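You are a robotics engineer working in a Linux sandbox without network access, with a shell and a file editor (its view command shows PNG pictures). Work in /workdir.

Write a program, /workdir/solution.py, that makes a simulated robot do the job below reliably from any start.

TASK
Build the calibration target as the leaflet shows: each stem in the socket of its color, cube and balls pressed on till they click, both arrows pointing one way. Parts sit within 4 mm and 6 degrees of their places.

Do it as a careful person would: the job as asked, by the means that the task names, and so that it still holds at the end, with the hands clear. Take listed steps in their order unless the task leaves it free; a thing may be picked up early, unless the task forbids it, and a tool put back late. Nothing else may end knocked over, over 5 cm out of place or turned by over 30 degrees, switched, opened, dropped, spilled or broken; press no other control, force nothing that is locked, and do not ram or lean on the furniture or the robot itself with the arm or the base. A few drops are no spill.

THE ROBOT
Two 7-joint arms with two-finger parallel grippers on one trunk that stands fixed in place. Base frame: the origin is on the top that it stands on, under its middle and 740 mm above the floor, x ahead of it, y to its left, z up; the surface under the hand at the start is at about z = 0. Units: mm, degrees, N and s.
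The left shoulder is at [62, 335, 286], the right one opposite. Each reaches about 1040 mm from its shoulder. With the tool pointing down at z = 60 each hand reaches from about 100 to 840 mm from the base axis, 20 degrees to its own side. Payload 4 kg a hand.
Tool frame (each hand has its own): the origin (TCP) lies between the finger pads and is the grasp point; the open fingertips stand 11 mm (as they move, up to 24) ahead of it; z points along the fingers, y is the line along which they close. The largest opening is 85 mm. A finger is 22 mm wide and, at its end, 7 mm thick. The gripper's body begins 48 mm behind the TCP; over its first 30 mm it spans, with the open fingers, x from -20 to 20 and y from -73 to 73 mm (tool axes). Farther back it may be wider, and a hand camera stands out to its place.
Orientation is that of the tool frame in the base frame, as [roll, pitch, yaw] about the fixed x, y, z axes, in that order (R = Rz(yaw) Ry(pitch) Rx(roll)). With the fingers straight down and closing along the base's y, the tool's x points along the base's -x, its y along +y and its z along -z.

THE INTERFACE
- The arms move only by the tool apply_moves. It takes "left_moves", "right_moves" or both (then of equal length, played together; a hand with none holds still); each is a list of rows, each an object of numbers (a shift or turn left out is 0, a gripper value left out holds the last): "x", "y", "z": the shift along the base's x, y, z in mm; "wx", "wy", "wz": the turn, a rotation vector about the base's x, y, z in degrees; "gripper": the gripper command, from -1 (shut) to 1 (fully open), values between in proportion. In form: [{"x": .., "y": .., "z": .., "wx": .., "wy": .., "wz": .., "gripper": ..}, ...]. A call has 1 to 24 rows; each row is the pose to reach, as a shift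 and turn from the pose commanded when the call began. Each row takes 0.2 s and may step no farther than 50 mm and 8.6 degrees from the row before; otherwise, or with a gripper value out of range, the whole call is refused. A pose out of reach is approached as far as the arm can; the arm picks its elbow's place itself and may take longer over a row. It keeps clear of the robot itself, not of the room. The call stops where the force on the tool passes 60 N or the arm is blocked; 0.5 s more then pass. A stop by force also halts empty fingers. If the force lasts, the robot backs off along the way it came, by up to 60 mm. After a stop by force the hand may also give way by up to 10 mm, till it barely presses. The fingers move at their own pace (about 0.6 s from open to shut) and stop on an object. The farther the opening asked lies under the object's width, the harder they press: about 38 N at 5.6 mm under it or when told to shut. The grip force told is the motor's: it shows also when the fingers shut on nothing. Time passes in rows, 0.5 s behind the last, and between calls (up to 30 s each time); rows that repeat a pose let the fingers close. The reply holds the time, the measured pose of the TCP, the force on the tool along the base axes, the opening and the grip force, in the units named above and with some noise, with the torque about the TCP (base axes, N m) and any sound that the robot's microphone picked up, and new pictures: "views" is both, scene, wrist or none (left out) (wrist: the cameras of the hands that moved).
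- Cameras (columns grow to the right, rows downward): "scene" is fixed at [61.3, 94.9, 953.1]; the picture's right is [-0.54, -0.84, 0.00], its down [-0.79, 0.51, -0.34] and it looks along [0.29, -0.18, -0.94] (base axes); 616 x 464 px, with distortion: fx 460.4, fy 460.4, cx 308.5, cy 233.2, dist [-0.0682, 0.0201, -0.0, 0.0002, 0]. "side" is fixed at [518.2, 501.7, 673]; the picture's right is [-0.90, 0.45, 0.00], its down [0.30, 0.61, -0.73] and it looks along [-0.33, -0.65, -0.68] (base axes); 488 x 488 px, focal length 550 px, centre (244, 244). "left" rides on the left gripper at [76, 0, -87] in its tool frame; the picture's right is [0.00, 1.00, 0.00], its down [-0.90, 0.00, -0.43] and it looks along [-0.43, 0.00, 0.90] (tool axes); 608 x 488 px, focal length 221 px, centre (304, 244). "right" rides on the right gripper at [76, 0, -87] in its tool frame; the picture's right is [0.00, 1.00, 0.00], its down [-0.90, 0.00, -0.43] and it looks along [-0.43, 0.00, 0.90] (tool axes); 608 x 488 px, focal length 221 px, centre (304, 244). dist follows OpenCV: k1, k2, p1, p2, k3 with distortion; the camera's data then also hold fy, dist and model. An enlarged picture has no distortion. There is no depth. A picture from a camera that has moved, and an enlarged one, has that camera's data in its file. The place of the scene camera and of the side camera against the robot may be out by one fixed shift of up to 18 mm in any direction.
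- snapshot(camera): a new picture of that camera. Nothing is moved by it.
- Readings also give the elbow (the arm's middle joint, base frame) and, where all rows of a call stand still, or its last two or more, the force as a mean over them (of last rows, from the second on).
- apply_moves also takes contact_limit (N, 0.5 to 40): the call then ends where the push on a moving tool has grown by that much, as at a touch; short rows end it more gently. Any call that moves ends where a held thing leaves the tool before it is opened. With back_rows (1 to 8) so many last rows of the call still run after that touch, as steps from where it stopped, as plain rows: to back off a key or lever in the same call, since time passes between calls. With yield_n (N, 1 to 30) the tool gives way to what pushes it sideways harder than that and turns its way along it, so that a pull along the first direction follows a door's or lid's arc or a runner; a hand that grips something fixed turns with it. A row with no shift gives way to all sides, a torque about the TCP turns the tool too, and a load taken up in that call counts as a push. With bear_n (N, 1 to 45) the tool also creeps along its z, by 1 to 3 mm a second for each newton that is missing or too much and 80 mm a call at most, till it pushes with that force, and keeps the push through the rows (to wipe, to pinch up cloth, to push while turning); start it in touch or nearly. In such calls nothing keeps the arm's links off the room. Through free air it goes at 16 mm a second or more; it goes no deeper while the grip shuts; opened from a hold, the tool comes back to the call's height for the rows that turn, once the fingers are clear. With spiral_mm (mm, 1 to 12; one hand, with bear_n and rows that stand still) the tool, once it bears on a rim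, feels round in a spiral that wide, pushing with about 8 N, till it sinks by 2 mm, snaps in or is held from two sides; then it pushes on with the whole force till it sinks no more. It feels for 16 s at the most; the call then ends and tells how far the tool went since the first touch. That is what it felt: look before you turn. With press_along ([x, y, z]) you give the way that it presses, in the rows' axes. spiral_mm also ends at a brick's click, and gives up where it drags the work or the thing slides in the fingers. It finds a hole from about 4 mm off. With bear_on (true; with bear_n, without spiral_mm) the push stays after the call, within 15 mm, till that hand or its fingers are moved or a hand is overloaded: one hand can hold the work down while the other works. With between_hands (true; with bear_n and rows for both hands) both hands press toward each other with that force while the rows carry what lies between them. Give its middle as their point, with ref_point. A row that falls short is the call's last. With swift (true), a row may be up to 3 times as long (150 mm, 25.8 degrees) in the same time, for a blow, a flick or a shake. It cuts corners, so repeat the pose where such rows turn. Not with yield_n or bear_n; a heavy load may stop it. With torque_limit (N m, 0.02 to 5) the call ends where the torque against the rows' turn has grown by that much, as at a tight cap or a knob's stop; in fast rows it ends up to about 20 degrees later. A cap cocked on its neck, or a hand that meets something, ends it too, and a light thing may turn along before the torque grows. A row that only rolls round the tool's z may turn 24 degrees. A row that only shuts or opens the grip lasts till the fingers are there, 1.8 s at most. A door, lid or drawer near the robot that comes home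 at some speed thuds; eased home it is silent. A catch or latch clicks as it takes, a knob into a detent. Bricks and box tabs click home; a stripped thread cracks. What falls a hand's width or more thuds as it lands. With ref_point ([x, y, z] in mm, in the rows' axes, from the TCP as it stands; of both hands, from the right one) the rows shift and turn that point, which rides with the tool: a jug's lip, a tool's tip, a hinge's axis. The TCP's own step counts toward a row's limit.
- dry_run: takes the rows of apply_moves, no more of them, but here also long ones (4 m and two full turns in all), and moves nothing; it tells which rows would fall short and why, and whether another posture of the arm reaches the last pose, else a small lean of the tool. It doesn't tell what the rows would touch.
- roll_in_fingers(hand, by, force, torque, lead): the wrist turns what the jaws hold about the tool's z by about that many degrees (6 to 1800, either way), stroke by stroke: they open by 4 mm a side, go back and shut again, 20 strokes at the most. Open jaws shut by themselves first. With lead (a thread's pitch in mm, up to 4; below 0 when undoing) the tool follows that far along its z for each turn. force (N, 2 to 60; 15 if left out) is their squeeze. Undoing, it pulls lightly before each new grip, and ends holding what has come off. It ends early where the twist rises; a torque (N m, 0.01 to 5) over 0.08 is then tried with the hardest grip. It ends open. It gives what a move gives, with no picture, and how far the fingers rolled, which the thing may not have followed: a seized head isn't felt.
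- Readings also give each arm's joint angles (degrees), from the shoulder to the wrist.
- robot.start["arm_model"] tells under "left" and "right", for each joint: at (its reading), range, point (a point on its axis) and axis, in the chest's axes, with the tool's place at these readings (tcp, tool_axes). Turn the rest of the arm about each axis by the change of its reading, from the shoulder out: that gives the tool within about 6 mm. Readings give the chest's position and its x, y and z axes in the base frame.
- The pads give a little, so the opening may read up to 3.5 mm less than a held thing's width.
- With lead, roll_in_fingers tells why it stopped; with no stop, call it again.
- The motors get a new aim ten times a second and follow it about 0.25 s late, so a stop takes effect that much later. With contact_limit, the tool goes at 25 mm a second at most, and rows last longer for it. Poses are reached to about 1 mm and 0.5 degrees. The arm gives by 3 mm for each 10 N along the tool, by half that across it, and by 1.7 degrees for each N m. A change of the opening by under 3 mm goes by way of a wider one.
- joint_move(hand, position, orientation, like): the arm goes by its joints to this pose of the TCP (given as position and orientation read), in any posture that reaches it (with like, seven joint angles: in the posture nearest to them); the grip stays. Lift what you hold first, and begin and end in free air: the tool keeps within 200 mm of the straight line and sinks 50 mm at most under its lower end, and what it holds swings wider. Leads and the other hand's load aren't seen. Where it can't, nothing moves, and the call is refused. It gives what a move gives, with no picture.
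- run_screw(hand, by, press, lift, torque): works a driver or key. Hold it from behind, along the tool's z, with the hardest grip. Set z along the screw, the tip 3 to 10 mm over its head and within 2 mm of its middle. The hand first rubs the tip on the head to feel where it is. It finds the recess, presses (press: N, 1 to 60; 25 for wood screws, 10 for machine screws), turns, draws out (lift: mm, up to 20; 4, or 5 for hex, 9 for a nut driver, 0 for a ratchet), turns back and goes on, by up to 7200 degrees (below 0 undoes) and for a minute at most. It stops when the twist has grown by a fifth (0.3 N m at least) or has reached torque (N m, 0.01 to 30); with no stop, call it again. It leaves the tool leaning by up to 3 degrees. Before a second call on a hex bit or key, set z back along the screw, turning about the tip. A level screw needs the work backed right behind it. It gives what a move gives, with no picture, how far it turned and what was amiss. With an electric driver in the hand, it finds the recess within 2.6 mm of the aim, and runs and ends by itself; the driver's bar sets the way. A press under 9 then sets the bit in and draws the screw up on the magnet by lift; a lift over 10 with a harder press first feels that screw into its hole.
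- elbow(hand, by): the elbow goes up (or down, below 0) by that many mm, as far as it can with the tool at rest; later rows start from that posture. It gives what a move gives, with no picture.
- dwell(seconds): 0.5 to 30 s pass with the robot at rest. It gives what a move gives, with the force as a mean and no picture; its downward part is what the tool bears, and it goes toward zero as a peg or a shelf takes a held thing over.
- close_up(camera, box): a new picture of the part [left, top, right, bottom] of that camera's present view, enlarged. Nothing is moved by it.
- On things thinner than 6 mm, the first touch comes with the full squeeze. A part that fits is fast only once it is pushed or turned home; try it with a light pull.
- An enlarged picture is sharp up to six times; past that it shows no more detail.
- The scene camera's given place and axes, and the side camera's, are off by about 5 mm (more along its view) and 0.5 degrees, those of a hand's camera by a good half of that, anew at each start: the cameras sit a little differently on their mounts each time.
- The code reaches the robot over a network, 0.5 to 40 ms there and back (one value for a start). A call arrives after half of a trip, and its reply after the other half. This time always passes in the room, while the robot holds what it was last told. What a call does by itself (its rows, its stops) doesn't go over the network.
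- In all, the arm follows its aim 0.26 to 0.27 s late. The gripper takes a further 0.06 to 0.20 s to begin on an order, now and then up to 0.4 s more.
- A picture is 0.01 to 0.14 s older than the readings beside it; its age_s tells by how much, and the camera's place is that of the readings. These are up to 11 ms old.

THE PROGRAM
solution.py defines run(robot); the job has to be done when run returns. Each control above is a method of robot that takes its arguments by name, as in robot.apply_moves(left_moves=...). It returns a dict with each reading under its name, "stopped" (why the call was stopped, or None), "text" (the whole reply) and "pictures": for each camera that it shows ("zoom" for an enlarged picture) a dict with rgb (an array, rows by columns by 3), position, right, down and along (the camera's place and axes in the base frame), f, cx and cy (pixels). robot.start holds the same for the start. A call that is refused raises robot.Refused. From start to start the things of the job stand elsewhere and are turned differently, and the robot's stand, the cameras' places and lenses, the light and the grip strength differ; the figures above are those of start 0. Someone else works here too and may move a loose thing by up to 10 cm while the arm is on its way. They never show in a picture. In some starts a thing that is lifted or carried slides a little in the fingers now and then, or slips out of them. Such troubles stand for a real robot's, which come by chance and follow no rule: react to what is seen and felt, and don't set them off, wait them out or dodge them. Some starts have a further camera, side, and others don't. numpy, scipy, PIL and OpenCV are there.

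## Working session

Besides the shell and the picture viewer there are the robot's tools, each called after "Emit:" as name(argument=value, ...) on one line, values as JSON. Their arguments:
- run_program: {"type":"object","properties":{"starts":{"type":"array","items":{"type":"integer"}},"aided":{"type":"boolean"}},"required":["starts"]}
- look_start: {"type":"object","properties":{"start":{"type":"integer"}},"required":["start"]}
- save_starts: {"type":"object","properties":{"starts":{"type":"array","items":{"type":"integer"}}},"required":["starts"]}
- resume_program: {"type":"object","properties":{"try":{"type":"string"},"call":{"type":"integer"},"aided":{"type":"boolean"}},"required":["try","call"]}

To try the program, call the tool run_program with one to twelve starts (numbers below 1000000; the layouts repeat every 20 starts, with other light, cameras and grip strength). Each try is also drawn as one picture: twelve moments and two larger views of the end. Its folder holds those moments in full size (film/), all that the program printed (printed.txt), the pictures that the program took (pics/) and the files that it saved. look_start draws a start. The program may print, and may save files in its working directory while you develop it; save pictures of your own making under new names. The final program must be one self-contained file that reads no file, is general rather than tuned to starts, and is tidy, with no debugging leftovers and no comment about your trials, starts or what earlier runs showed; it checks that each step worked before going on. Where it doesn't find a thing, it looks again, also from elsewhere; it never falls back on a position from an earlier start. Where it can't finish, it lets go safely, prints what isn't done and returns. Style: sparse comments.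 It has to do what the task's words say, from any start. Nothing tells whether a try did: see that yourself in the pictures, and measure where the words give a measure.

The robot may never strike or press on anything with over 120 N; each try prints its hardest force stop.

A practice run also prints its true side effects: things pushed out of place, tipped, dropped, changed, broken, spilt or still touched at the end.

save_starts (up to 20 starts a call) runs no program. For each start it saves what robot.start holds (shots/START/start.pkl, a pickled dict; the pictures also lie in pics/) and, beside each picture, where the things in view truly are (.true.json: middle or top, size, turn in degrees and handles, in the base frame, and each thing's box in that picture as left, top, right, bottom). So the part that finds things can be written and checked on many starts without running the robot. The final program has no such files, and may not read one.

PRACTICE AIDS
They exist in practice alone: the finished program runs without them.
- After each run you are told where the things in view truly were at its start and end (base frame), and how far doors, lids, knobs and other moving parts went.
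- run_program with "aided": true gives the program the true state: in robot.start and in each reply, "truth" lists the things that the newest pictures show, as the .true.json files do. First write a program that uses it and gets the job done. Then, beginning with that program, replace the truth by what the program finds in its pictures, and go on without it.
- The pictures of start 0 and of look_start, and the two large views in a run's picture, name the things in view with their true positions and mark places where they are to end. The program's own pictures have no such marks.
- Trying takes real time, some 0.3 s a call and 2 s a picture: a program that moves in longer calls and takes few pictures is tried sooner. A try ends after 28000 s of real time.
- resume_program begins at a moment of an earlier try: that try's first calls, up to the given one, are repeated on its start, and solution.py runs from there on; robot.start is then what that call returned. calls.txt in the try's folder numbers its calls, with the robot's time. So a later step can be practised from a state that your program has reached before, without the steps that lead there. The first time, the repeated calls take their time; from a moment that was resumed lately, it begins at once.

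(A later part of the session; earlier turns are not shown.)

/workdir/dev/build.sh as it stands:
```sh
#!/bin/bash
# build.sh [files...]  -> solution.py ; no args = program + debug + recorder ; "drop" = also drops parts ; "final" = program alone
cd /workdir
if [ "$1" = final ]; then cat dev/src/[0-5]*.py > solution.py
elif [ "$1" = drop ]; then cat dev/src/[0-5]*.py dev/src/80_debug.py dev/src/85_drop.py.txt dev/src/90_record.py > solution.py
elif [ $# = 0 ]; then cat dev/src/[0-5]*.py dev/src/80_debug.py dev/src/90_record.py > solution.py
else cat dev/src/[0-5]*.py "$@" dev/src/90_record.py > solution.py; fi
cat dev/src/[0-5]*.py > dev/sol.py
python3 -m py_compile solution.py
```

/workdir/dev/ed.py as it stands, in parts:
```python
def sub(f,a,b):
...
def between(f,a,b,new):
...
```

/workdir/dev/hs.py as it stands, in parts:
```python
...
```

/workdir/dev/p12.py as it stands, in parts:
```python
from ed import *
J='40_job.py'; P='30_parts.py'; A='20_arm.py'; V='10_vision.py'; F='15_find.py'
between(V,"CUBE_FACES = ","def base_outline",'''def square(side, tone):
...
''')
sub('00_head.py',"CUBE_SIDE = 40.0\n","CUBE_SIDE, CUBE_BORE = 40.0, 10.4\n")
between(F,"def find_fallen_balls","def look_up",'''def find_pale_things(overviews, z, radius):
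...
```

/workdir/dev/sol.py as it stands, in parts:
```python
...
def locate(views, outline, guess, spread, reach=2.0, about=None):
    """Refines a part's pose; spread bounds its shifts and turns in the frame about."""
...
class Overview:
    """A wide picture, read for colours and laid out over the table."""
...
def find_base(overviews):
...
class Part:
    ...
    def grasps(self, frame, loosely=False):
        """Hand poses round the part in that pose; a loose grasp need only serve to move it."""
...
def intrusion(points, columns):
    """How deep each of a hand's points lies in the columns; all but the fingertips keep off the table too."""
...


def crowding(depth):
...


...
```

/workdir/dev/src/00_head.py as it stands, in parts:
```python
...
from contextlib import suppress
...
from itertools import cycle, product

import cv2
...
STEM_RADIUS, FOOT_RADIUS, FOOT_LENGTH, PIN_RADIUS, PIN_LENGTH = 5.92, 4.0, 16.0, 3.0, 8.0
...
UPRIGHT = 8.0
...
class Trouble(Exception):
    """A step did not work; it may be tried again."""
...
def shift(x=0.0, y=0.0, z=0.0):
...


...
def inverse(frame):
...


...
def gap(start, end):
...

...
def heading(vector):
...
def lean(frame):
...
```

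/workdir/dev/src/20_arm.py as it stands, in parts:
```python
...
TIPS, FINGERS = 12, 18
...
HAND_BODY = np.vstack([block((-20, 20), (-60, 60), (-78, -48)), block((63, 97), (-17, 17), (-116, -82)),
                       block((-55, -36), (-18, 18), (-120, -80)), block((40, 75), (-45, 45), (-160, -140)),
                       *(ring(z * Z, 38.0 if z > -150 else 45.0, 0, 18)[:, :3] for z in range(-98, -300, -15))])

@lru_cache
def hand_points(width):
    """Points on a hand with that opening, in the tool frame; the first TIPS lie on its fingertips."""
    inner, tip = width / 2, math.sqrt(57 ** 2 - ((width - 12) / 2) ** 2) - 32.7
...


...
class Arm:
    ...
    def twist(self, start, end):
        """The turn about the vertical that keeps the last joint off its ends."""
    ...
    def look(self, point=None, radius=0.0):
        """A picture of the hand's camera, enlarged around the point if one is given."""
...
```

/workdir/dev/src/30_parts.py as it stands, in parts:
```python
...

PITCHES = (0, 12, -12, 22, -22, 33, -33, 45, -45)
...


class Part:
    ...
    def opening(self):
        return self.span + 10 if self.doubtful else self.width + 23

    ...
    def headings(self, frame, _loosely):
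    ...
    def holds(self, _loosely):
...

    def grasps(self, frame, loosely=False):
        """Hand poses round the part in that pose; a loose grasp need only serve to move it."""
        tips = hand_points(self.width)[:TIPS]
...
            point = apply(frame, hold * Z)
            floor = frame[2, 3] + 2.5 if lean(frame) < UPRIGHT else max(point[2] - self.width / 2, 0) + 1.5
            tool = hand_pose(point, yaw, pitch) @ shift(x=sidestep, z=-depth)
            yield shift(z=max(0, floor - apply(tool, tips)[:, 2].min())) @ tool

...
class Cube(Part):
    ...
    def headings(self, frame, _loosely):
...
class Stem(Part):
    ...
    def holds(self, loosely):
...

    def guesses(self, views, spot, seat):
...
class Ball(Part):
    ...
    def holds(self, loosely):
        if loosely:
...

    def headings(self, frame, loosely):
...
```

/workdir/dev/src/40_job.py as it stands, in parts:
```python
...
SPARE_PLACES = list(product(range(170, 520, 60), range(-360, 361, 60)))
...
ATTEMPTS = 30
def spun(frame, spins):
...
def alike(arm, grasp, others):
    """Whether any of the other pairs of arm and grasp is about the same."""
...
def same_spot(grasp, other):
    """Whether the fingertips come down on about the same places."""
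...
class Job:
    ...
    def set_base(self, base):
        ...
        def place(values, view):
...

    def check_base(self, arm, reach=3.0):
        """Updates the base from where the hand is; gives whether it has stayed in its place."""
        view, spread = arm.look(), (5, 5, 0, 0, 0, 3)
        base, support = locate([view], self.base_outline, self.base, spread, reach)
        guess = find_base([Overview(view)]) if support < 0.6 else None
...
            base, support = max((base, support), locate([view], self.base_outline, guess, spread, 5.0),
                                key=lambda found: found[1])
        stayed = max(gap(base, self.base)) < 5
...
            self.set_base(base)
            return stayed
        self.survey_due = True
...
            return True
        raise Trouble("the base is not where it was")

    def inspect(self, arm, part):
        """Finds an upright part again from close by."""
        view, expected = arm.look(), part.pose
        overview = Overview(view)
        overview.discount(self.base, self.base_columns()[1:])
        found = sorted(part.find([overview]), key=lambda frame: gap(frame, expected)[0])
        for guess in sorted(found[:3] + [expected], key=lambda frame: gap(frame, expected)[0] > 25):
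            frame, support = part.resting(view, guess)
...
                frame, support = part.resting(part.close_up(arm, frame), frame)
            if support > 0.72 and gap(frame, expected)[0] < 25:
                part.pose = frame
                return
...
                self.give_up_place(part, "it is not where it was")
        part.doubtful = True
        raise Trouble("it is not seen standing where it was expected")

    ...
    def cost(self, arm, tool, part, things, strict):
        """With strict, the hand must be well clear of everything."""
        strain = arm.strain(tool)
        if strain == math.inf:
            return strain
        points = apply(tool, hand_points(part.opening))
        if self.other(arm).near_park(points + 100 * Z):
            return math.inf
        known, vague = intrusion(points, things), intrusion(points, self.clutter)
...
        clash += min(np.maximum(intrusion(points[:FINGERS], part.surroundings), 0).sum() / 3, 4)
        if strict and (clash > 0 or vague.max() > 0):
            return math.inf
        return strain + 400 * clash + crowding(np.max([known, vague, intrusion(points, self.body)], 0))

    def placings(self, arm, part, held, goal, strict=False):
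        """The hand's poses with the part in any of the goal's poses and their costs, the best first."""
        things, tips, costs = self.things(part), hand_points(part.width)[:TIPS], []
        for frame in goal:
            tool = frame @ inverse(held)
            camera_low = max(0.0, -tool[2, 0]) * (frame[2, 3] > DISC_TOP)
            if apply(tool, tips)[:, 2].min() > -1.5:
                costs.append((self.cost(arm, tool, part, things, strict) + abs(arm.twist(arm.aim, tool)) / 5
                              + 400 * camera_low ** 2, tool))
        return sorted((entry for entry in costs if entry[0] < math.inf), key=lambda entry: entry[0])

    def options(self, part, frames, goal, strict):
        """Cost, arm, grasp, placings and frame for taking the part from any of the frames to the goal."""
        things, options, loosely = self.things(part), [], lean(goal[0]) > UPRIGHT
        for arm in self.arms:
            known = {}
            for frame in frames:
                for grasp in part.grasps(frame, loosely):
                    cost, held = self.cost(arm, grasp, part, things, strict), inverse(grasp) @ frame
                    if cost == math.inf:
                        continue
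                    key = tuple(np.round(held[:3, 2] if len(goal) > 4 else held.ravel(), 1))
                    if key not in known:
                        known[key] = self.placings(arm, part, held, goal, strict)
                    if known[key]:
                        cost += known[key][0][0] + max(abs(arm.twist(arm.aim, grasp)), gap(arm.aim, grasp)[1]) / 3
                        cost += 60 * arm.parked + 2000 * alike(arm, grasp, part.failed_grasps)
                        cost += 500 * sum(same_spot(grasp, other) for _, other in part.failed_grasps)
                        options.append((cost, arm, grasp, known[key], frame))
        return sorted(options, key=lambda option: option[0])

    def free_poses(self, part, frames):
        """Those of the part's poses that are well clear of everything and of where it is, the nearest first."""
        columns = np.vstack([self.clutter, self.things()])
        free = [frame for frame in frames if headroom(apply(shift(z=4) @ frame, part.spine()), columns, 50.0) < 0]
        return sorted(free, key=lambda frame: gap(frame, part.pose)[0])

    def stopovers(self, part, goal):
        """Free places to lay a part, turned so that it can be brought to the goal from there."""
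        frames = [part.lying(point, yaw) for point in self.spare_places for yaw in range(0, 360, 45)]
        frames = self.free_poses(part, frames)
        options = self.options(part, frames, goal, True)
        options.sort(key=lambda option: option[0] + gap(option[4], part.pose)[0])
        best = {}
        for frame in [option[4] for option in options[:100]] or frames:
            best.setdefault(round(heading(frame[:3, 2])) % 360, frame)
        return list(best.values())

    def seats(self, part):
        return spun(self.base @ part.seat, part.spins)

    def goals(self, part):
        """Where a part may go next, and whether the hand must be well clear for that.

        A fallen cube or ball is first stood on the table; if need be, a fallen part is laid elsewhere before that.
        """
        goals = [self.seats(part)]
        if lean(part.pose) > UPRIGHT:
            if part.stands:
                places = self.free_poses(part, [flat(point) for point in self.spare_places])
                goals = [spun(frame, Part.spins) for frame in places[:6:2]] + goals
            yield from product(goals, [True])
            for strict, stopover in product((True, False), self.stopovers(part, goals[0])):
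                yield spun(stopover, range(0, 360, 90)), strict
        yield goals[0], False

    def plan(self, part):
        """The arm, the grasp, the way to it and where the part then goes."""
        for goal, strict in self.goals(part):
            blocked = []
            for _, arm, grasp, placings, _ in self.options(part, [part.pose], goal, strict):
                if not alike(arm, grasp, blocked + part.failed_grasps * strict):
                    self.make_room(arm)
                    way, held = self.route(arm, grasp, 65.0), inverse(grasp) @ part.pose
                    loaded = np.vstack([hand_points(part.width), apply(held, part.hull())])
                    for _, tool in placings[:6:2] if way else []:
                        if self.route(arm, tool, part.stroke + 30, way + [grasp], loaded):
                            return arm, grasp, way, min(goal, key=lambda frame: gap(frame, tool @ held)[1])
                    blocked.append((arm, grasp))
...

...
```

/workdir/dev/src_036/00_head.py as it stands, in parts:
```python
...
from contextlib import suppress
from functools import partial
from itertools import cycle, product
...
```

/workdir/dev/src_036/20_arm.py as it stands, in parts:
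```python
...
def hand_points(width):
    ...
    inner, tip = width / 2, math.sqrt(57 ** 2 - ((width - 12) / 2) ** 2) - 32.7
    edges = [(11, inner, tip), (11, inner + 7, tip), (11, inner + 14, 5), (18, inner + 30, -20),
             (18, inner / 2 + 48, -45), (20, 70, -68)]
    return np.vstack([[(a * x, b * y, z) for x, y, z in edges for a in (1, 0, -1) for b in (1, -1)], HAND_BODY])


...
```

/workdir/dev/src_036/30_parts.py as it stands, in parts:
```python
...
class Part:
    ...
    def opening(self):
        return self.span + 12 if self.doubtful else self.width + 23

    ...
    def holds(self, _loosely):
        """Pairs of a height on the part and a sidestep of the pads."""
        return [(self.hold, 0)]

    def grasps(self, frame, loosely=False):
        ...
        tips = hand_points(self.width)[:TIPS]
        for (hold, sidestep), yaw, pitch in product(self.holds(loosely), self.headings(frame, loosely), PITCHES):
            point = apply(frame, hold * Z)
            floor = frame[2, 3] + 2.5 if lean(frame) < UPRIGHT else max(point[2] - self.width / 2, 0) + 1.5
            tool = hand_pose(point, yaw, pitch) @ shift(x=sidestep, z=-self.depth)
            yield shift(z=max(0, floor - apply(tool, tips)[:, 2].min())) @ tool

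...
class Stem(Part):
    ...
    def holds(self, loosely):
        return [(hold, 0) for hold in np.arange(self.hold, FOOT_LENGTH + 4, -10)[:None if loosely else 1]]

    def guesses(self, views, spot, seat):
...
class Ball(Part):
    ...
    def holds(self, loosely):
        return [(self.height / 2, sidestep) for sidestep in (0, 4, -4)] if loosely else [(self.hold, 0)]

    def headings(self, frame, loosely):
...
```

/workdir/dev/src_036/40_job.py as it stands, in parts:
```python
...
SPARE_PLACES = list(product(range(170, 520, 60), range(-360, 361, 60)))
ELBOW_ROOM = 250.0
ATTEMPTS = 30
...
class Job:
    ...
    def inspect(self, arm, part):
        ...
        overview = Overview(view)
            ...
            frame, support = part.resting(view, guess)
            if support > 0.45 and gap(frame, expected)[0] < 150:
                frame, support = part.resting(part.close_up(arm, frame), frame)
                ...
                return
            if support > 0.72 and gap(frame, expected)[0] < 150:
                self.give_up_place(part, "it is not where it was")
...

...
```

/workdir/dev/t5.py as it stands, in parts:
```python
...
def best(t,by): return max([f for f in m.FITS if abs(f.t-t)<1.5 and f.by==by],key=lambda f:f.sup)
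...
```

```bash
cd /workdir/dev; cat ed.py; cat > p13.py <<'EOF'
from ed import *
sub('20_arm.py','''    edges = [(11, inner, tip), (11, inner + 7, tip), (11, inner + 14, 5), (18, inner + 30, -20),
             (18, inner / 2 + 48, -45), (20, 70, -68)]
    return np.vstack([[(a * x, b * y, z) for x, y, z in edges for a in (1, 0, -1) for b in (1, -1)], HAND_BODY])
''','''    fingers = [(11, inner, tip), (11, inner + 7, tip), (11, inner + 14, 5)]
    knuckles = np.array([fingers[-1], (18, inner + 30, -20), (18, inner / 2 + 48, -45), (20, 70, -68)])
    links = np.vstack([knuckles[1:], (knuckles[1:] + knuckles[:-1]) / 2])
    points = [(a * x, b * y, z) for edges, count in ((fingers, 3), (links, 5))
              for x, y, z in edges for a in np.linspace(1, -1, count) for b in (1, -1)]
    return np.vstack([points, HAND_BODY])
''')
sub('20_arm.py','''def hand_points(width):''','''@lru_cache
def hand_points(width):''')
sub('00_head.py','from functools import partial','from functools import lru_cache, partial')
sub('30_parts.py','''PITCHES = (0, 12, -12, 22, -22, 33, -33, 45, -45)
''','''PITCHES = (0, 12, -12, 22, -22, 33, -33, 45, -45)
STEEP_PITCHES = (57, -57)
''')
sub('30_parts.py','return self.span + 12 if self.doubtful','return self.span + 10 if self.doubtful')
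sub('30_parts.py','''        """Pairs of a height on the part and a sidestep of the pads."""
        return [(self.hold, 0)]
''','''        """Heights on the part, each with a sidestep of the pads and a depth."""
        return [(self.hold, 0, self.depth)]
''')
sub('30_parts.py','''        for (hold, sidestep), yaw, pitch in product(self.holds(loosely), self.headings(frame, loosely), PITCHES):
''','''        pitches = PITCHES + STEEP_PITCHES * loosely
        for (hold, sidestep, depth), yaw, pitch in product(self.holds(loosely), self.headings(frame, loosely), pitches):
''')
sub('30_parts.py','shift(x=sidestep, z=-self.depth)','shift(x=sidestep, z=-depth)')
sub('30_parts.py','''        return [(hold, 0) for hold in np.arange(self.hold, FOOT_LENGTH + 4, -10)[:None if loosely else 1]]
''','''        heights = np.arange(self.hold, FOOT_LENGTH + 4, -10) if loosely else [self.hold]
        return [(hold, 0, self.depth) for hold in heights]
''')
sub('30_parts.py','''        return [(self.height / 2, sidestep) for sidestep in (0, 4, -4)] if loosely else [(self.hold, 0)]
''','''        if loosely:
            return list(product([self.height / 2], (0, 4, -4), (self.depth, 16)))
        return super().holds(loosely)
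''')
sub('40_job.py','''        clash = max(4 * known[:TIPS].max(), known[TIPS:].max() + 6, 0)
''','''        clash = max(4 * known[:TIPS].max(), known[TIPS:].max() + 6, 0) + 6 * (known[TIPS:].max() > 0)
''')
between('40_job.py','    def check_base(self, arm, reach=3.0):','    def inspect(self, arm, part):','''    def check_base(self, arm, reach=3.0):
        """Updates the base from where the hand is; gives whether it has stayed in its place."""
        view, spread = arm.look(), (5, 5, 0, 0, 0, 3)
        base, support = locate([view], self.base_outline, self.base, spread, reach)
        guess = find_base([Overview(view)]) if support < 0.6 else None
        if guess is not None and gap(guess, self.base)[0] < FARTHEST_MOVE:
            base, support = max((base, support), locate([view], self.base_outline, guess, spread, 5.0),
                                key=lambda found: found[1])
        stayed = max(gap(base, self.base)) < 5
        if support > (0.3 if stayed else 0.45):
            self.set_base(base)
            return stayed
        self.survey_due = True
        if lean(arm.pose) < 155:  # a leaning hand hides the base
            return True
        raise Trouble("the base is not where it was")

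''')
sub('40_job.py','ELBOW_ROOM = 250.0','ELBOW_ROOM, FARTHEST_MOVE = 250.0, 150.0')
sub('40_job.py','if support > 0.45 and gap(frame, expected)[0] < 150:','if support > 0.45 and gap(frame, expected)[0] < FARTHEST_MOVE:')
sub('40_job.py','if support > 0.72 and gap(frame, expected)[0] < 150:','if support > 0.72 and gap(frame, expected)[0] < FARTHEST_MOVE:')
EOF
python3 p13.py; ./build.sh; grep -n "def check_base" -A22 src/40_job.py | tail -8; grep -h '\] base (' ../runs/0{28,36,20,29,34}_*/log.txt | grep -oE '(True|False) sup \[[0-9.]+' | awk '{k=$1" "substr($3,2,3); c[k]++} END{for(k in c) print k,c[k]}' | sort; python3 t36.py 036_start72 434 14
```

```text
def sub(f,a,b):
    f='/workdir/dev/src/'+f; s=open(f).read(); assert s.count(a)==1,(f,a,s.count(a)); open(f,'w').write(s.replace(a,b))
def between(f,a,b,new):
    f='/workdir/dev/src/'+f; s=open(f).read(); i=s.index(a); j=s.index(b,i) if b else len(s); open(f,'w').write(s[:i]+new+s[j:])
265-        raise Trouble("the base is not where it was")
266-
267-    def inspect(self, arm, part):
268-        """Finds an upright part again from close by."""
269-        view, expected = arm.look(), part.pose
270-        overview = Overview(view)
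271-        overview.discount(self.base, self.base_columns()[1:])
272-        found = sorted(part.find([overview]), key=lambda frame: gap(frame, expected)[0])
False 0.3 4
False 0.4 3
False 0.5 1
False 0.6 6
False 0.7 4
False 0.8 2
False 0.9 11
False 1.0 1
True 0.0 1
True 0.1 14
True 0.2 12
True 0.3 23
True 0.4 23
True 0.5 54
True 0.6 104
True 0.7 116
True 0.8 122
True 0.9 125
True 1.0 7
(48, -3) left y180 tilt 45 camz -0.7 clash -7.4 clutter -15 goal lean 78 7.6s
(4, -52) right y-45 tilt 57 camz 0.8 clash -2.3 clutter -15 goal lean 78 42.0s
(-28, 36) right y120 tilt 57 camz 0.8 clash -8.1 clutter -16 goal lean 78 25.2s
(-44, -4) right y45 tilt 0 camz 0.0 clash -0.8 clutter -18 goal lean 78 41.6s
(52, 36) right y-15 tilt 12 camz 0.2 clash -5.7 clutter -15 goal lean 78 7.5s
(76, -12) left y0 tilt 0 camz 0.0 clash -9.4 clutter -18 goal lean 78 9.0s
(44, -4) left y15 tilt 57 camz 0.8 clash -6.6 clutter -15 goal lean 78 7.7s
(-28, 52) left y-165 tilt 57 camz 0.8 clash -4.5 clutter 155 goal lean 78 35.7s
(52, 44) left y165 tilt 22 camz -0.4 clash -3.3 clutter -15 goal lean 78 7.9s
(4, 68) left y15 tilt 57 camz 0.8 clash -6.4 clutter -15 goal lean 78 6.5s
(-76, 20) right y180 tilt 12 camz 0.2 clash -0.2 clutter -16 goal lean 78 36.3s
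(-68, 28) right y90 tilt 57 camz 0.8 clash -8.1 clutter -16 goal lean 78 12.2s
(60, 12) left y30 tilt 57 camz 0.8 clash -7.4 clutter -15 goal lean 78 7.9s
(-4, 60) left y45 tilt 57 camz 0.8 clash -1.2 clutter -15 goal lean 78 37.2s
good 14 of 14
```

```bash
cd /workdir/runs; for f in 0{28,36,20,29,34}_*/log.txt; do grep -E '\] (base \(|survey base|calib)' $f | sed -E 's/ (cub|blu|gre|yel|red|bal)[?(N].*//' | grep -B1 -A1 -E 'False sup \[0\.[345]' | sed "s|^|${f%/log.txt} |" | cut -c1-120; done; grep -hE '\] base \(.*False' 0{28,36,20,29,34}_*/log.txt | awk -F'[][]' '{printf "%s ", $2}'; echo; grep -lE 'base is not where' 0{28,36,20,29,34}_*/log.txt
```

```text
028_start130   [22] survey base (217.5 -87.5 0.0 y-20.0 l0.0)
028_start130   [30] base (211.8 -90.8 -0.0 y-20.4 l0.0) False sup [0.5]
028_start130   [37] calib right [ 0.3  3.8 -5.4 -0.1 -0.   0.1] (208.5 -94.5 -0.0 y-20.8 l0.0) 0.94
028_start143   [20] survey base (217.5 17.5 0.0 y12.0 l0.0)
028_start143   [29] base (202.7 9.9 -0.0 y9.8 l0.0) False sup [0.4]
028_start143   [36] calib right [ 1.3  0.4 -5.1 -0.   0.  -0.4] (201.3 9.6 -0.0 y12.0 l0.0) 0.95
028_start154   [29] survey base (370.0 -140.0 0.0 y180.0 l0.0)
028_start154   [38] base (372.1 -150.4 0.0 y-179.8 l0.0) False sup [0.36]
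028_start154   [45] calib right [-2.6 -2.1  7.8 -0.1  0.   0.2] (370.6 -146.2 0.0 y-180.0 l0.0) 0.96
036_start71   [29] survey base (350.0 52.5 0.0 y180.0 l0.0)
036_start71   [38] base (344.9 55.9 -0.0 y-179.5 l0.0) False sup [0.43]
036_start71   [45] calib right [ 0.3 -4.1 -8.3  0.1  0.  -0.1] (348.3 57.6 -0.0 y-179.1 l0.0) 0.96
036_start71 --
036_start71   [456] survey base (348.4 57.6 -0.0 y-179.0 l0.0)
036_start71   [464] base (671.0 333.1 0.0 y170.9 l0.0) False sup [0.3]
036_start71   [655] survey base (347.5 57.5 0.0 y180.0 l0.0)
029_start21   [597] survey base (325.8 16.6 -0.0 y-89.5 l0.0)
029_start21   [648] base (704.4 186.6 0.0 y176.2 l0.0) False sup [0.36]
029_start21   [671] survey base (322.5 17.5 0.0 y-88.0 l0.0)
034_start56   [45] calib right [ 3.4 -0.4  0.1 -0.  -0.2 -0.1] (248.7 -58.1 0.0 y-114.6 l0.0) 0.97
034_start56   [56] base (252.7 -53.7 0.0 y-114.6 l0.0) False sup [0.44]
034_start56   [63] calib left [-5.   0.6  7.  -0.1 -0.3  0.2] (248.8 -57.9 0.0 y-114.5 l0.0) 0.92
034_start58   [30] survey base (262.5 -97.5 0.0 y52.0 l0.0)
034_start58   [40] base (259.3 -104.9 0.0 y51.6 l0.0) False sup [0.38]
034_start58   [48] calib right [-1.7 -4.9  7.   0.2 -0.1 -0. ] (260.3 -97.5 0.0 y51.9 l0.0) 0.95
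29 46 28 30 38 29 38 29 29 455 29 28 75 27 37 38 464 37 29 29 29 30 30 30 648 39 30 32 28 56 40 28 
036_start71/log.txt
029_start21/log.txt
029_start22/log.txt
```

```bash
cd /workdir/dev; cat > p14.py <<'EOF'
from ed import *
sub('40_job.py','''        stayed = max(gap(base, self.base)) < 5
        if support > (0.3 if stayed else 0.45):
            self.set_base(base)
            return stayed
''','''        if support > 0.3:
            stayed = max(gap(base, self.base)) < 5
            self.set_base(base)
            return stayed
''')
sub('40_job.py','''        return strain + 400 * clash + crowding(np.max([known, vague, intrusion(points, self.body)], 0))
''','''        nearest = np.max([known, vague, intrusion(points, self.body)], 0)
        return strain + 400 * clash + 15 * (vague > 0).sum() + crowding(nearest)
''')
EOF
python3 p14.py; ./build.sh; python3 t36.py 036_start72 434 9 | tail -3; cd ../runs; for s in 29_start22 29_start21; do grep -B6 -A3 'base is not where' 0$s/log.txt | cut -c1-150 | head -24; done
```

```text
(-28, 52) right y-15 tilt 12 camz 0.2 clash 4.1 clutter -15 goal lean 78 35.6s
(52, 44) left y165 tilt 22 camz -0.4 clash -3.3 clutter -15 goal lean 78 8.3s
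good 8 of 9
  [414] plan green stem left (482.6 280.4 92.0 y-75.0 l0.0) height 157 1 goal (164.0 66.5 16.0 y-0.9 l0.0)
[416] green stem: it is not seen standing where it was expected
  [429] examine (498.2 277.8 33.6 y124.4 l106.9) axis -55 sup [0.74, 0.64, 0.86] TRUE (array([-0.4,  0.2, -0.4]), 107)
  [429] plan green stem left (544.2 210.9 30.4 y-55.4 l45.0) height 96 1 goal (164.0 66.5 16.0 y-135.9 l0.0)
  [445] held moved [0.1 0.  0.1] [-0.   0.2 -0. ] sup [0.85, 0.85, 0.73, 0.73, 0.5] TRUE (array([-0.1,  0.1,  0.3]), 107)
  [445] fetched [ 0.2 -0.   0.   0.   0.   0. ] sup [0.73, 0.73, 0.5] w 12.1 TRUE (array([ 0.4,  0.2, 24.6]), 107)
[453] green stem: the base is not where it was
  [470] assign green stem [526.4 236.8] ? TRUE ([166.0, 67.0, 153.0], 0) ([166.0, 68.0, 276.0], 0) ([420.0, 393.0, 349.0], 62) ([347.0, 31.0, 339.0], 
  [470] survey base (230.2 87.5 -0.0 y59.1 l0.0) gre?(498.2 277.8 33.6 y124.4 l106.9) yel(400 152.5 6 y0 l0) red(455 237.5 6 y0 l0) bal(172.5 -90 0 y0
  [476] base (229.8 88.0 -0.0 y58.8 l0.0) True sup [0.35]
--
  [513] DROP yellow stem (203.6 147.3 131.9 y43.5 l0.4) 0.0
[513] yellow stem: (dropped on purpose)
  [528] examine (140.8 207.7 6.0 y-170.1 l89.8) axis -154 sup [0.84, 0.87, 0.28] TRUE (array([-0.1, -0.1, -0.2]), 90)
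  [528] plan yellow stem right (82.8 179.1 26.8 y-153.7 l45.0) height 155 1 goal (196.1 148.2 16.0 y133.8 l0.0)
  [542] held moved [-0.1  0.  -0.1] [-0.1 -0.2 -0.1] sup [0.91, 0.91, 0.69, 0.61, 0.51] TRUE (array([-0. ,  0.3,  0.9]), 90)
  [542] fetched [-0.6 -0.  -0.1  0.1 -0.2  0.3] sup [0.69, 0.61, 0.51] w 11.9 TRUE (array([ 0.4,  1.1, 24. ]), 90)
[548] yellow stem: the base is not where it was
  [563] swing right (352.6 -319.6 380.3 y89.7 l0.0) [-10.  -3. -11.  96.  -0.  87.  89.]
[577] real seconds 588
[609] yellow stem: it is not seen standing where it was expected
  [627] examine (344.2 249.6 6.7 y-88.9 l90.3) axis 91 sup [0.86, 0.73, 0.73] TRUE (array([ 0.4,  0.5, -0.5]), 90)
  [627] plan yellow stem left (343.2 314.2 27.0 y90.9 l45.0) height 93 1 goal (386.1 -16.9 16.0 y-14.5 l0.0)
  [638] held moved [ 0.1 -0.   0. ] [0.  0.1 0. ] sup [0.91, 0.91, 0.58, 0.53, 0.64] TRUE (array([0.1, 0.2, 0.3]), 90)
  [638] fetched [-0.1  0.  -0.   0.   0.   0.1] sup [0.58, 0.53, 0.64] w 12.1 TRUE (array([-0.4, -0.6, 24.4]), 90)
  [648] base (704.4 186.6 0.0 y176.2 l0.0) False sup [0.36]
[654] yellow stem: the base is not where it was
  [671] assign yellow stem [343.6 291.5] ? TRUE ([668.0, 129.0, 330.0], 3) ([668.0, 129.0, 335.0], 3) ([420.0, 381.0, 349.0], 43) ([479.0, 171.0, 339.
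  [671] survey base (322.5 17.5 0.0 y-88.0 l0.0) yel?(344.2 249.6 6.7 y-88.9 l90.3) red(227.5 257.5 6 y0 l0) bal(137.5 -247.5 0 y0 l0) bal(185 60 0 y0
  [678] base (325.5 16.4 0.0 y-89.5 l0.0) True sup [0.46]
```

```bash
cd /workdir/dev; grep -nE ' 37[0-9]\.[0-9] s' ../runs/036_start72/calls.txt | head -20
```

```text
325:325 370.3 s apply_moves
326:326 371.8 s apply_moves
327:327 371.9 s close_up
328:328 372.8 s dry_run
329:329 374.4 s apply_moves
330:330 377.9 s apply_moves
331:331 378.0 s dry_run
332:332 378.1 s dry_run
```

```bash
cd /workdir/dev; sed -n 315,330p ../runs/036_start72/calls.txt | tr '\n' ';'; python3 mkresume.py 036_start72 328
```

```text
315 357.8 s apply_moves;316 360.1 s apply_moves;317 360.1 s snapshot;318 360.9 s apply_moves;319 360.9 s close_up;320 363.1 s apply_moves;321 364.1 s apply_moves;322 365.0 s apply_moves;323 366.0 s apply_moves;324 369.1 s apply_moves;325 370.3 s apply_moves;326 371.8 s apply_moves;327 371.9 s close_up;328 372.8 s dry_run;329 374.4 s apply_moves;330 377.9 s apply_moves;time 371.8 [('cube', True, False), ('blue stem', True, False), ('green stem', True, False), ('yellow stem', True, False), ('red stem', True, False), ('ball on the red stem', True, False), ('ball on the yellow stem', True, False), ('ball on the green stem', True, False), ('ball on the blue stem', False, False)]
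```

Emit:
resume_program(try="036_start72", call=328, aided=true)

```text
start 72: the program ran to its end; ended at 1218 s after 572 calls; force stops 0; side effects: none; picture: runs/037_start72/film.png
truly, at the start (base frame, mm): target base middle [341.0, -48.0, 23.0], turned -89.0 degrees; green stem middle [321.0, 295.0, 58.0], turned -77.0 degrees; red stem middle [332.0, 247.0, 38.0], turned -77.0 degrees; blue stem middle [343.0, 198.0, 68.0], turned -77.0 degrees; yellow stem middle [355.0, 149.0, 48.0], turned -77.0 degrees; marker ball middle [265.0, -297.0, 16.0], turned -176.0 degrees; marker ball middle [323.0, -376.0, 16.0], turned -49.0 degrees; marker ball middle [456.0, -254.0, 16.0], turned -91.0 degrees; marker ball middle [184.0, -267.0, 16.0], turned -151.0 degrees; code cube middle [421.0, -182.0, 20.0], turned -77.0 degrees; stem holder middle [338.0, 222.0, 11.0], turned -77.0 degrees; leaflet middle [619.0, -50.0, 133.0], turned -90.0 degrees; notebook middle [605.0, -470.0, 7.0], turned -96.0 degrees; pen pot middle [605.0, 350.0, 49.0], turned -90.0 degrees
truly, at the end (base frame, mm): target base middle [341.0, -48.0, 23.0], turned -89.0 degrees; green stem middle [394.0, -92.0, 68.0], turned -87.0 degrees; red stem middle [300.0, 7.0, 48.0], turned -75.0 degrees; blue stem middle [388.0, 3.0, 78.0], turned -75.0 degrees; yellow stem middle [309.0, -108.0, 58.0], turned -88.0 degrees; marker ball middle [300.0, 7.0, 88.0], turned -159.0 degrees; marker ball middle [394.0, -92.0, 128.0], turned -49.0 degrees; marker ball middle [309.0, -108.0, 108.0], turned -75.0 degrees; marker ball middle [388.0, 3.0, 148.0], turned -36.0 degrees; code cube middle [341.0, -48.0, 54.0], turned -88.0 degrees; pen pot middle [605.0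, 350.0, 49.0], turned -90.0 degrees; stem holder middle [337.0, 222.0, 11.0], turned -77.0 degrees; notebook middle [605.0, -470.0, 7.0], turned -96.0 degrees
ball on the blue stem: it is not seen standing where it was expected
ball on the blue stem: it is not where it was expected
ball on the blue stem: the right arm was stopped: stopped in row 17 (right hand): the force on the tool changed by as much as was asked; the commanded pose now lies on the row's line, as far along as the tool got
ball on the blue stem: the right arm was stopped: stopped in row 18 (right hand): the force on the tool changed by as much as was asked; the commanded pose now lies on the row's line, as far along as the tool got
ball on the blue stem: the left arm was stopped: stopped in row 17 (left hand): the force on the tool changed by as much as was asked; the commanded pose now lies on the row's line, as far along as the tool got
ball on the blue stem: the right arm was stopped: stopped in row 18 (right hand): the force on the tool changed by as much as was asked; the commanded pose now lies on the row's line, as far along as the tool got
ball on the blue stem: the left arm was stopped: stopped in row 18 (left hand): the force on the tool changed by as much as was asked; the commanded pose now lies on the row's line, as far along as the tool got
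ball on the blue stem: the left arm was stopped: stopped in row 18 (left hand): the force on the tool changed by as much as was asked; the commanded pose now lies on the row's line, as far along as the tool got
ball on the blue stem: the left arm was stopped: stopped in row 14 (left hand): the force on the tool changed by as much as was asked; the commanded pose now lies on the row's line, as far along as the tool got
ball on the blue stem: the right arm was stopped: stopped in row 12 (right hand): the force on the tool changed by as much as was asked; the commanded pose now lies on the row's line, as far along as the tool got
The target is built.
real seconds 787
```

```bash
cd /workdir/dev; grep -E 'plan|TOUCH|examine' ../runs/037_start72/log.txt | sed 's/ball on the blue stem//' | cut -c1-130 | head -50
```

```text
  [380] plan  left (293.8 313.7 28.2 y-45.0 l12.0) height 303 1 goal (388.4 3.2 132.0 y-43.8 l0.0)
  [452] examine (281.2 -36.4 23.8 y-41.4 l83.8) axis -36 sup [0.29, 0.9, 0.76] TRUE (array([-0.6,  0.5, -0.4]), 85)
  [500] plan  right (292.2 -44.1 40.1 y135.0 l12.0) height 303 1 goal (157.2 12.8 8.8 y-45.0 l78.5)
  [511] right (291.2 -43.6 60.5 y135.3 l11.7) F [-2.7  0.8  2.6] w 40.3 ['TOUCH']
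  [534] examine (281.2 -36.4 23.7 y-38.2 l83.5) axis -37 sup [0.66, 0.78, 0.79] TRUE (array([-0.6,  0.5, -0.5]), 85)
  [577] plan  right (290.8 -48.4 41.5 y45.0 l0.0) height 303 1 goal (157.2 12.8 8.8 y-45.0 l78.5)
  [587] right (291.3 -48.3 56.8 y44.9 l0.2) F [-0.3 -0.3  1.2] w 41.5 ['TOUCH']
  [608] examine (281.1 -36.4 23.6 y-28.0 l83.4) axis -36 sup [0.66, 0.84, 0.82] TRUE (array([-0.6,  0.5, -0.3]), 85)
  [643] plan  left (292.1 -44.0 40.0 y-45.0 l12.0) height 303 1 goal (157.2 12.8 8.8 y-45.0 l78.5)
  [653] left (291.4 -44.4 64.6 y-45.2 l12.0) F [-1.1  2.1 -0.2] w 40.3 ['TOUCH']
  [678] examine (281.2 -36.3 23.7 y-27.7 l83.4) axis -36 sup [0.65, 0.84, 0.82] TRUE (array([-0.7,  0.4, -0.5]), 85)
  [718] plan  right (292.2 -43.9 40.1 y-45.0 l12.0) height 303 1 goal (157.2 12.8 8.8 y-45.0 l78.5)
  [730] right (291.6 -42.7 60.5 y-44.8 l11.8) F [-2.   0.6  1.5] w 41.3 ['TOUCH']
  [749] examine (281.1 -36.5 23.7 y-41.3 l83.8) axis -36 sup [0.68, 0.83, 0.84] TRUE (array([-0.5,  0.6, -0.4]), 85)
  [797] plan  left (290.7 -48.5 41.4 y45.0 l0.0) height 303 1 goal (157.2 12.8 8.8 y-45.0 l78.5)
  [810] left (292.3 -49.3 57.1 y44.9 l0.4) F [-1.  -0.1  0.4] w 40.8 ['TOUCH']
  [836] examine (281.1 -36.5 23.7 y-27.0 l83.5) axis -36 sup [0.72, 0.82, 0.83] TRUE (array([-0.5,  0.6, -0.5]), 85)
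  [876] plan  left (295.2 -46.5 40.2 y150.0 l12.0) height 303 1 goal (157.2 12.8 8.8 y-45.0 l78.5)
  [888] left (294.2 -46.9 60.8 y150.3 l12.3) F [-0.6  0.5  1.3] w 40.7 ['TOUCH']
  [913] examine (281.1 -36.3 23.8 y-37.7 l83.7) axis -36 sup [0.66, 0.82, 0.83] TRUE (array([-0.5,  0.5, -0.5]), 85)
  [964] plan  left (299.8 -41.9 40.3 y-150.0 l12.0) height 303 1 goal (157.2 12.8 8.8 y-45.0 l78.5)
  [974] left (299.7 -42.9 79.6 y-150.3 l11.8) F [ 0.2 -0.5  0.3] w 40.7 ['TOUCH']
  [998] examine (281.2 -36.5 23.7 y-27.9 l83.6) axis -36 sup [0.67, 0.84, 0.8] TRUE (array([-0.7,  0.6, -0.4]), 85)
  [1039] plan  right (293.4 -45.8 40.7 y30.0 l22.0) height 303 1 goal (157.2 12.8 8.8 y-45.0 l78.5)
  [1048] right (294.9 -45.2 84.7 y29.9 l21.3) F [1.8 0.2 1.8] w 41.1 ['TOUCH']
  [1068] examine (281.2 -36.4 23.5 y-37.7 l83.2) axis -37 sup [0.63, 0.82, 0.8] TRUE (array([-0.5,  0.5, -0.3]), 85)
  [1096] plan  left (279.9 -49.2 39.0 y15.0 l45.0) height 303 1 goal (182.8 47.2 8.8 y135.0 l78.5)
  [1136] left (187.7 58.8 25.1 y-169.2 l48.0) F [-0.4  0.   0.7] w 32.2 ['TOUCH']
  [1151] examine (183.3 50.5 9.8 y148.5 l85.0) axis 137 sup [0.96, 0.84, 0.77] TRUE (array([-0.1, -0.1, -0.2]), 85)
  [1161] plan  right (165.3 67.5 26.2 y136.5 l45.0) height 303 1 goal (230.0 120.0 0.0 y90.0 l0.0)
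  [1184] right (230.4 106.8 27.1 y89.7 l40.1) F [-0.8 -0.7  1.5] w 24.6 ['TOUCH']
  [1186] plan  right (230.0 120.0 27.5 y90.0 l0.0) height 92 1 goal (388.4 3.2 132.0 y91.2 l0.0)
  [1190] plan  right (230.9 119.8 27.5 y90.0 l0.0) height 93 1 goal (388.4 3.2 132.0 y1.2 l0.0)
  [1208] right (388.0 3.8 159.8 y90.9 l0.2) F [-0.2  0.6  0.8] w 24.1 ['heard: snap', 'TOUCH']
```

```bash
cd /workdir/dev; cat > p15.py <<'EOF'
from ed import *
between('40_job.py','    def options(self, part, frames, goal, strict):','    def free_poses(','''    def graspings(self, part, frames, loosely, strict):
        """Cost, arm, grasp and frame for taking the part from any of the frames, the best first."""
        things, found = self.things(part), []
        for arm, frame in product(self.arms, frames):
            for grasp in part.grasps(frame, loosely):
                cost = self.cost(arm, grasp, part, things, strict)
                if cost < math.inf:
                    cost += max(abs(arm.twist(arm.aim, grasp)), gap(arm.aim, grasp)[1]) / 3 + 60 * arm.parked
                    cost += gap(frame, part.pose)[0] + 2000 * alike(arm, grasp, part.failed_grasps)
                    cost += 500 * sum(same_spot(grasp, other) for _, other in part.failed_grasps)
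                    found.append((cost, arm, grasp, frame))
        return sorted(found, key=itemgetter(0))

    def options(self, part, frames, goal, strict):
        """Yields arm, grasp, frame and placings for bringing the part to the goal, the cheapest in all first."""
        loosely, known, waiting = lean(goal[0]) > UPRIGHT, {}, []
        for index, (cost, arm, grasp, frame) in enumerate(self.graspings(part, frames, loosely, strict)):
            while waiting and waiting[0][0] <= cost:
                yield heappop(waiting)[2:]
            held = inverse(grasp) @ frame
            key = arm, *np.round(held.ravel() if loosely or len(goal) == 1 else held[:3, 2], 1)
            if key not in known:
                known[key] = self.placings(arm, part, held, goal, strict)
            if known[key]:
                heappush(waiting, (cost + known[key][0][0], index, arm, grasp, frame, known[key]))
        yield from (option[2:] for option in sorted(waiting))

''')
between('40_job.py','        options = self.options(part, frames, goal, True)','    def seats(','''        best = {}
        for frame in [option[2] for option in islice(self.options(part, frames, goal, True), 100)] or frames:
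            best.setdefault(round(heading(frame[:3, 2])) % 360, frame)
        return [turned for frame in best.values() for turned in spun(frame, range(0, 360, 90))]

''')
sub('40_job.py','''            for strict, stopover in product((True, False), self.stopovers(part, goals[0])):
                yield spun(stopover, range(0, 360, 90)), strict
''','''            yield self.stopovers(part, goals[0]), False
''')
sub('40_job.py','for _, arm, grasp, placings, _ in self.options(part, [part.pose], goal, strict):','for arm, grasp, _, placings in self.options(part, [part.pose], goal, strict) if goal else []:')
sub('40_job.py','return sorted((entry for entry in costs if entry[0] < math.inf), key=lambda entry: entry[0])','return sorted((entry for entry in costs if entry[0] < math.inf), key=itemgetter(0))')
sub('00_head.py','from itertools import cycle, product\n','from heapq import heappop, heappush\nfrom itertools import cycle, islice, product\nfrom operator import itemgetter\n')
EOF
python3 p15.py; ./build.sh; python3 t36.py 036_start72 434 14;  python3 t28.py 036_start72:434 036_start71:157 028_start154:130 029_start24:300 2>&1 | cut -c1-140
```

```text
(48, -3) left y180 tilt 33 camz -0.5 clash -4.8 clutter -15 goal lean 78 9.1s
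(4, -52) right y-45 tilt 57 camz 0.8 clash -2.3 clutter -15 goal lean 78 10.2s
(-28, 36) right y120 tilt 57 camz 0.8 clash -8.1 clutter -16 goal lean 78 9.8s
(-44, -4) right y45 tilt 0 camz 0.0 clash -0.8 clutter -18 goal lean 78 9.8s
(52, 36) left y-15 tilt 12 camz 0.2 clash -5.7 clutter -15 goal lean 78 9.4s
(76, -12) left y0 tilt 0 camz 0.0 clash -9.4 clutter -18 goal lean 78 9.3s
(44, -4) left y15 tilt 57 camz 0.8 clash -6.6 clutter -15 goal lean 78 9.4s
(-28, 52) right y-45 tilt 45 camz -0.7 clash 0.5 clutter -7 goal lean 78 10.3s
(52, 44) left y-15 tilt 22 camz 0.4 clash -3.3 clutter -15 goal lean 78 9.2s
(4, 68) left y15 tilt 57 camz 0.8 clash -6.4 clutter -15 goal lean 78 8.7s
(-76, 20) left y180 tilt 12 camz 0.2 clash -0.2 clutter -16 goal lean 78 11.4s
(-68, 28) left y-150 tilt 33 camz 0.5 clash -3.2 clutter 62 goal lean 78 10.8s
(60, 12) left y0 tilt 12 camz 0.2 clash -5.5 clutter -15 goal lean 78 8.6s
(-4, 60) right y105 tilt 57 camz 0.8 clash 1.3 clutter -15 goal lean 78 9.0s
good 12 of 14
036_start72 ball on  [294. -46.  26.] 84 axis -36 sup 0.83 0
    left grasp y15 tilt 45 camz 0.7 -> goal [152. -60.   9.] lean 78 hand tilt 49 camz 0.7 8.9s
    left grasp y180 tilt 33 camz 0.5 -> goal [170.  60.   0.] lean 0 hand tilt 46 camz -0.7 0.3s
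    right grasp y90 tilt 0 camz 0.0 -> goal [388.   3. 132.] lean 0 hand tilt 0 camz 0.0 0.5s
036_start71 green st [386. -14.  20.] 90 axis -58 sup 0.83 0
    left grasp y-58 tilt 0 camz 0.0 -> goal [170.  82.   6.] lean 90 hand tilt 0 camz 0.0 2.3s
    left grasp y-90 tilt 45 camz -0.7 -> goal [401.  12.  16.] lean 0 hand tilt 45 camz 0.7 0.2s
028_start154 blue ste [ 413. -145.   21.] 90 axis -58 sup 0.70 0
    right grasp y122 tilt 22 camz 0.4 -> goal [392.  -0.   6.] lean 90 hand tilt 22 camz 0.4 2.8s
    left grasp y180 tilt 33 camz -0.5 -> goal [419. -96.  16.] lean 0 hand tilt 57 camz 0.8 0.5s
029_start24 ball on  [ 282. -101.   17.] 179 axis 113 sup 0.38 0
    left grasp y0 tilt 0 camz 0.0 -> goal [183.  60.  25.] lean 134 hand tilt 46 camz 0.7 7.1s
    left grasp y0 tilt 22 camz 0.4 -> goal [350. 378.  12.] lean 89 hand tilt 23 camz -0.4 6.7s
    left grasp y-90 tilt 33 camz -0.5 -> goal [ 281. -103.  112.] lean 0 hand tilt 56 camz 0.8 0.8s
```

```bash
cd /workdir/dev; ./build.sh drop; cp -r src src_038
```

```text
(no output)
```

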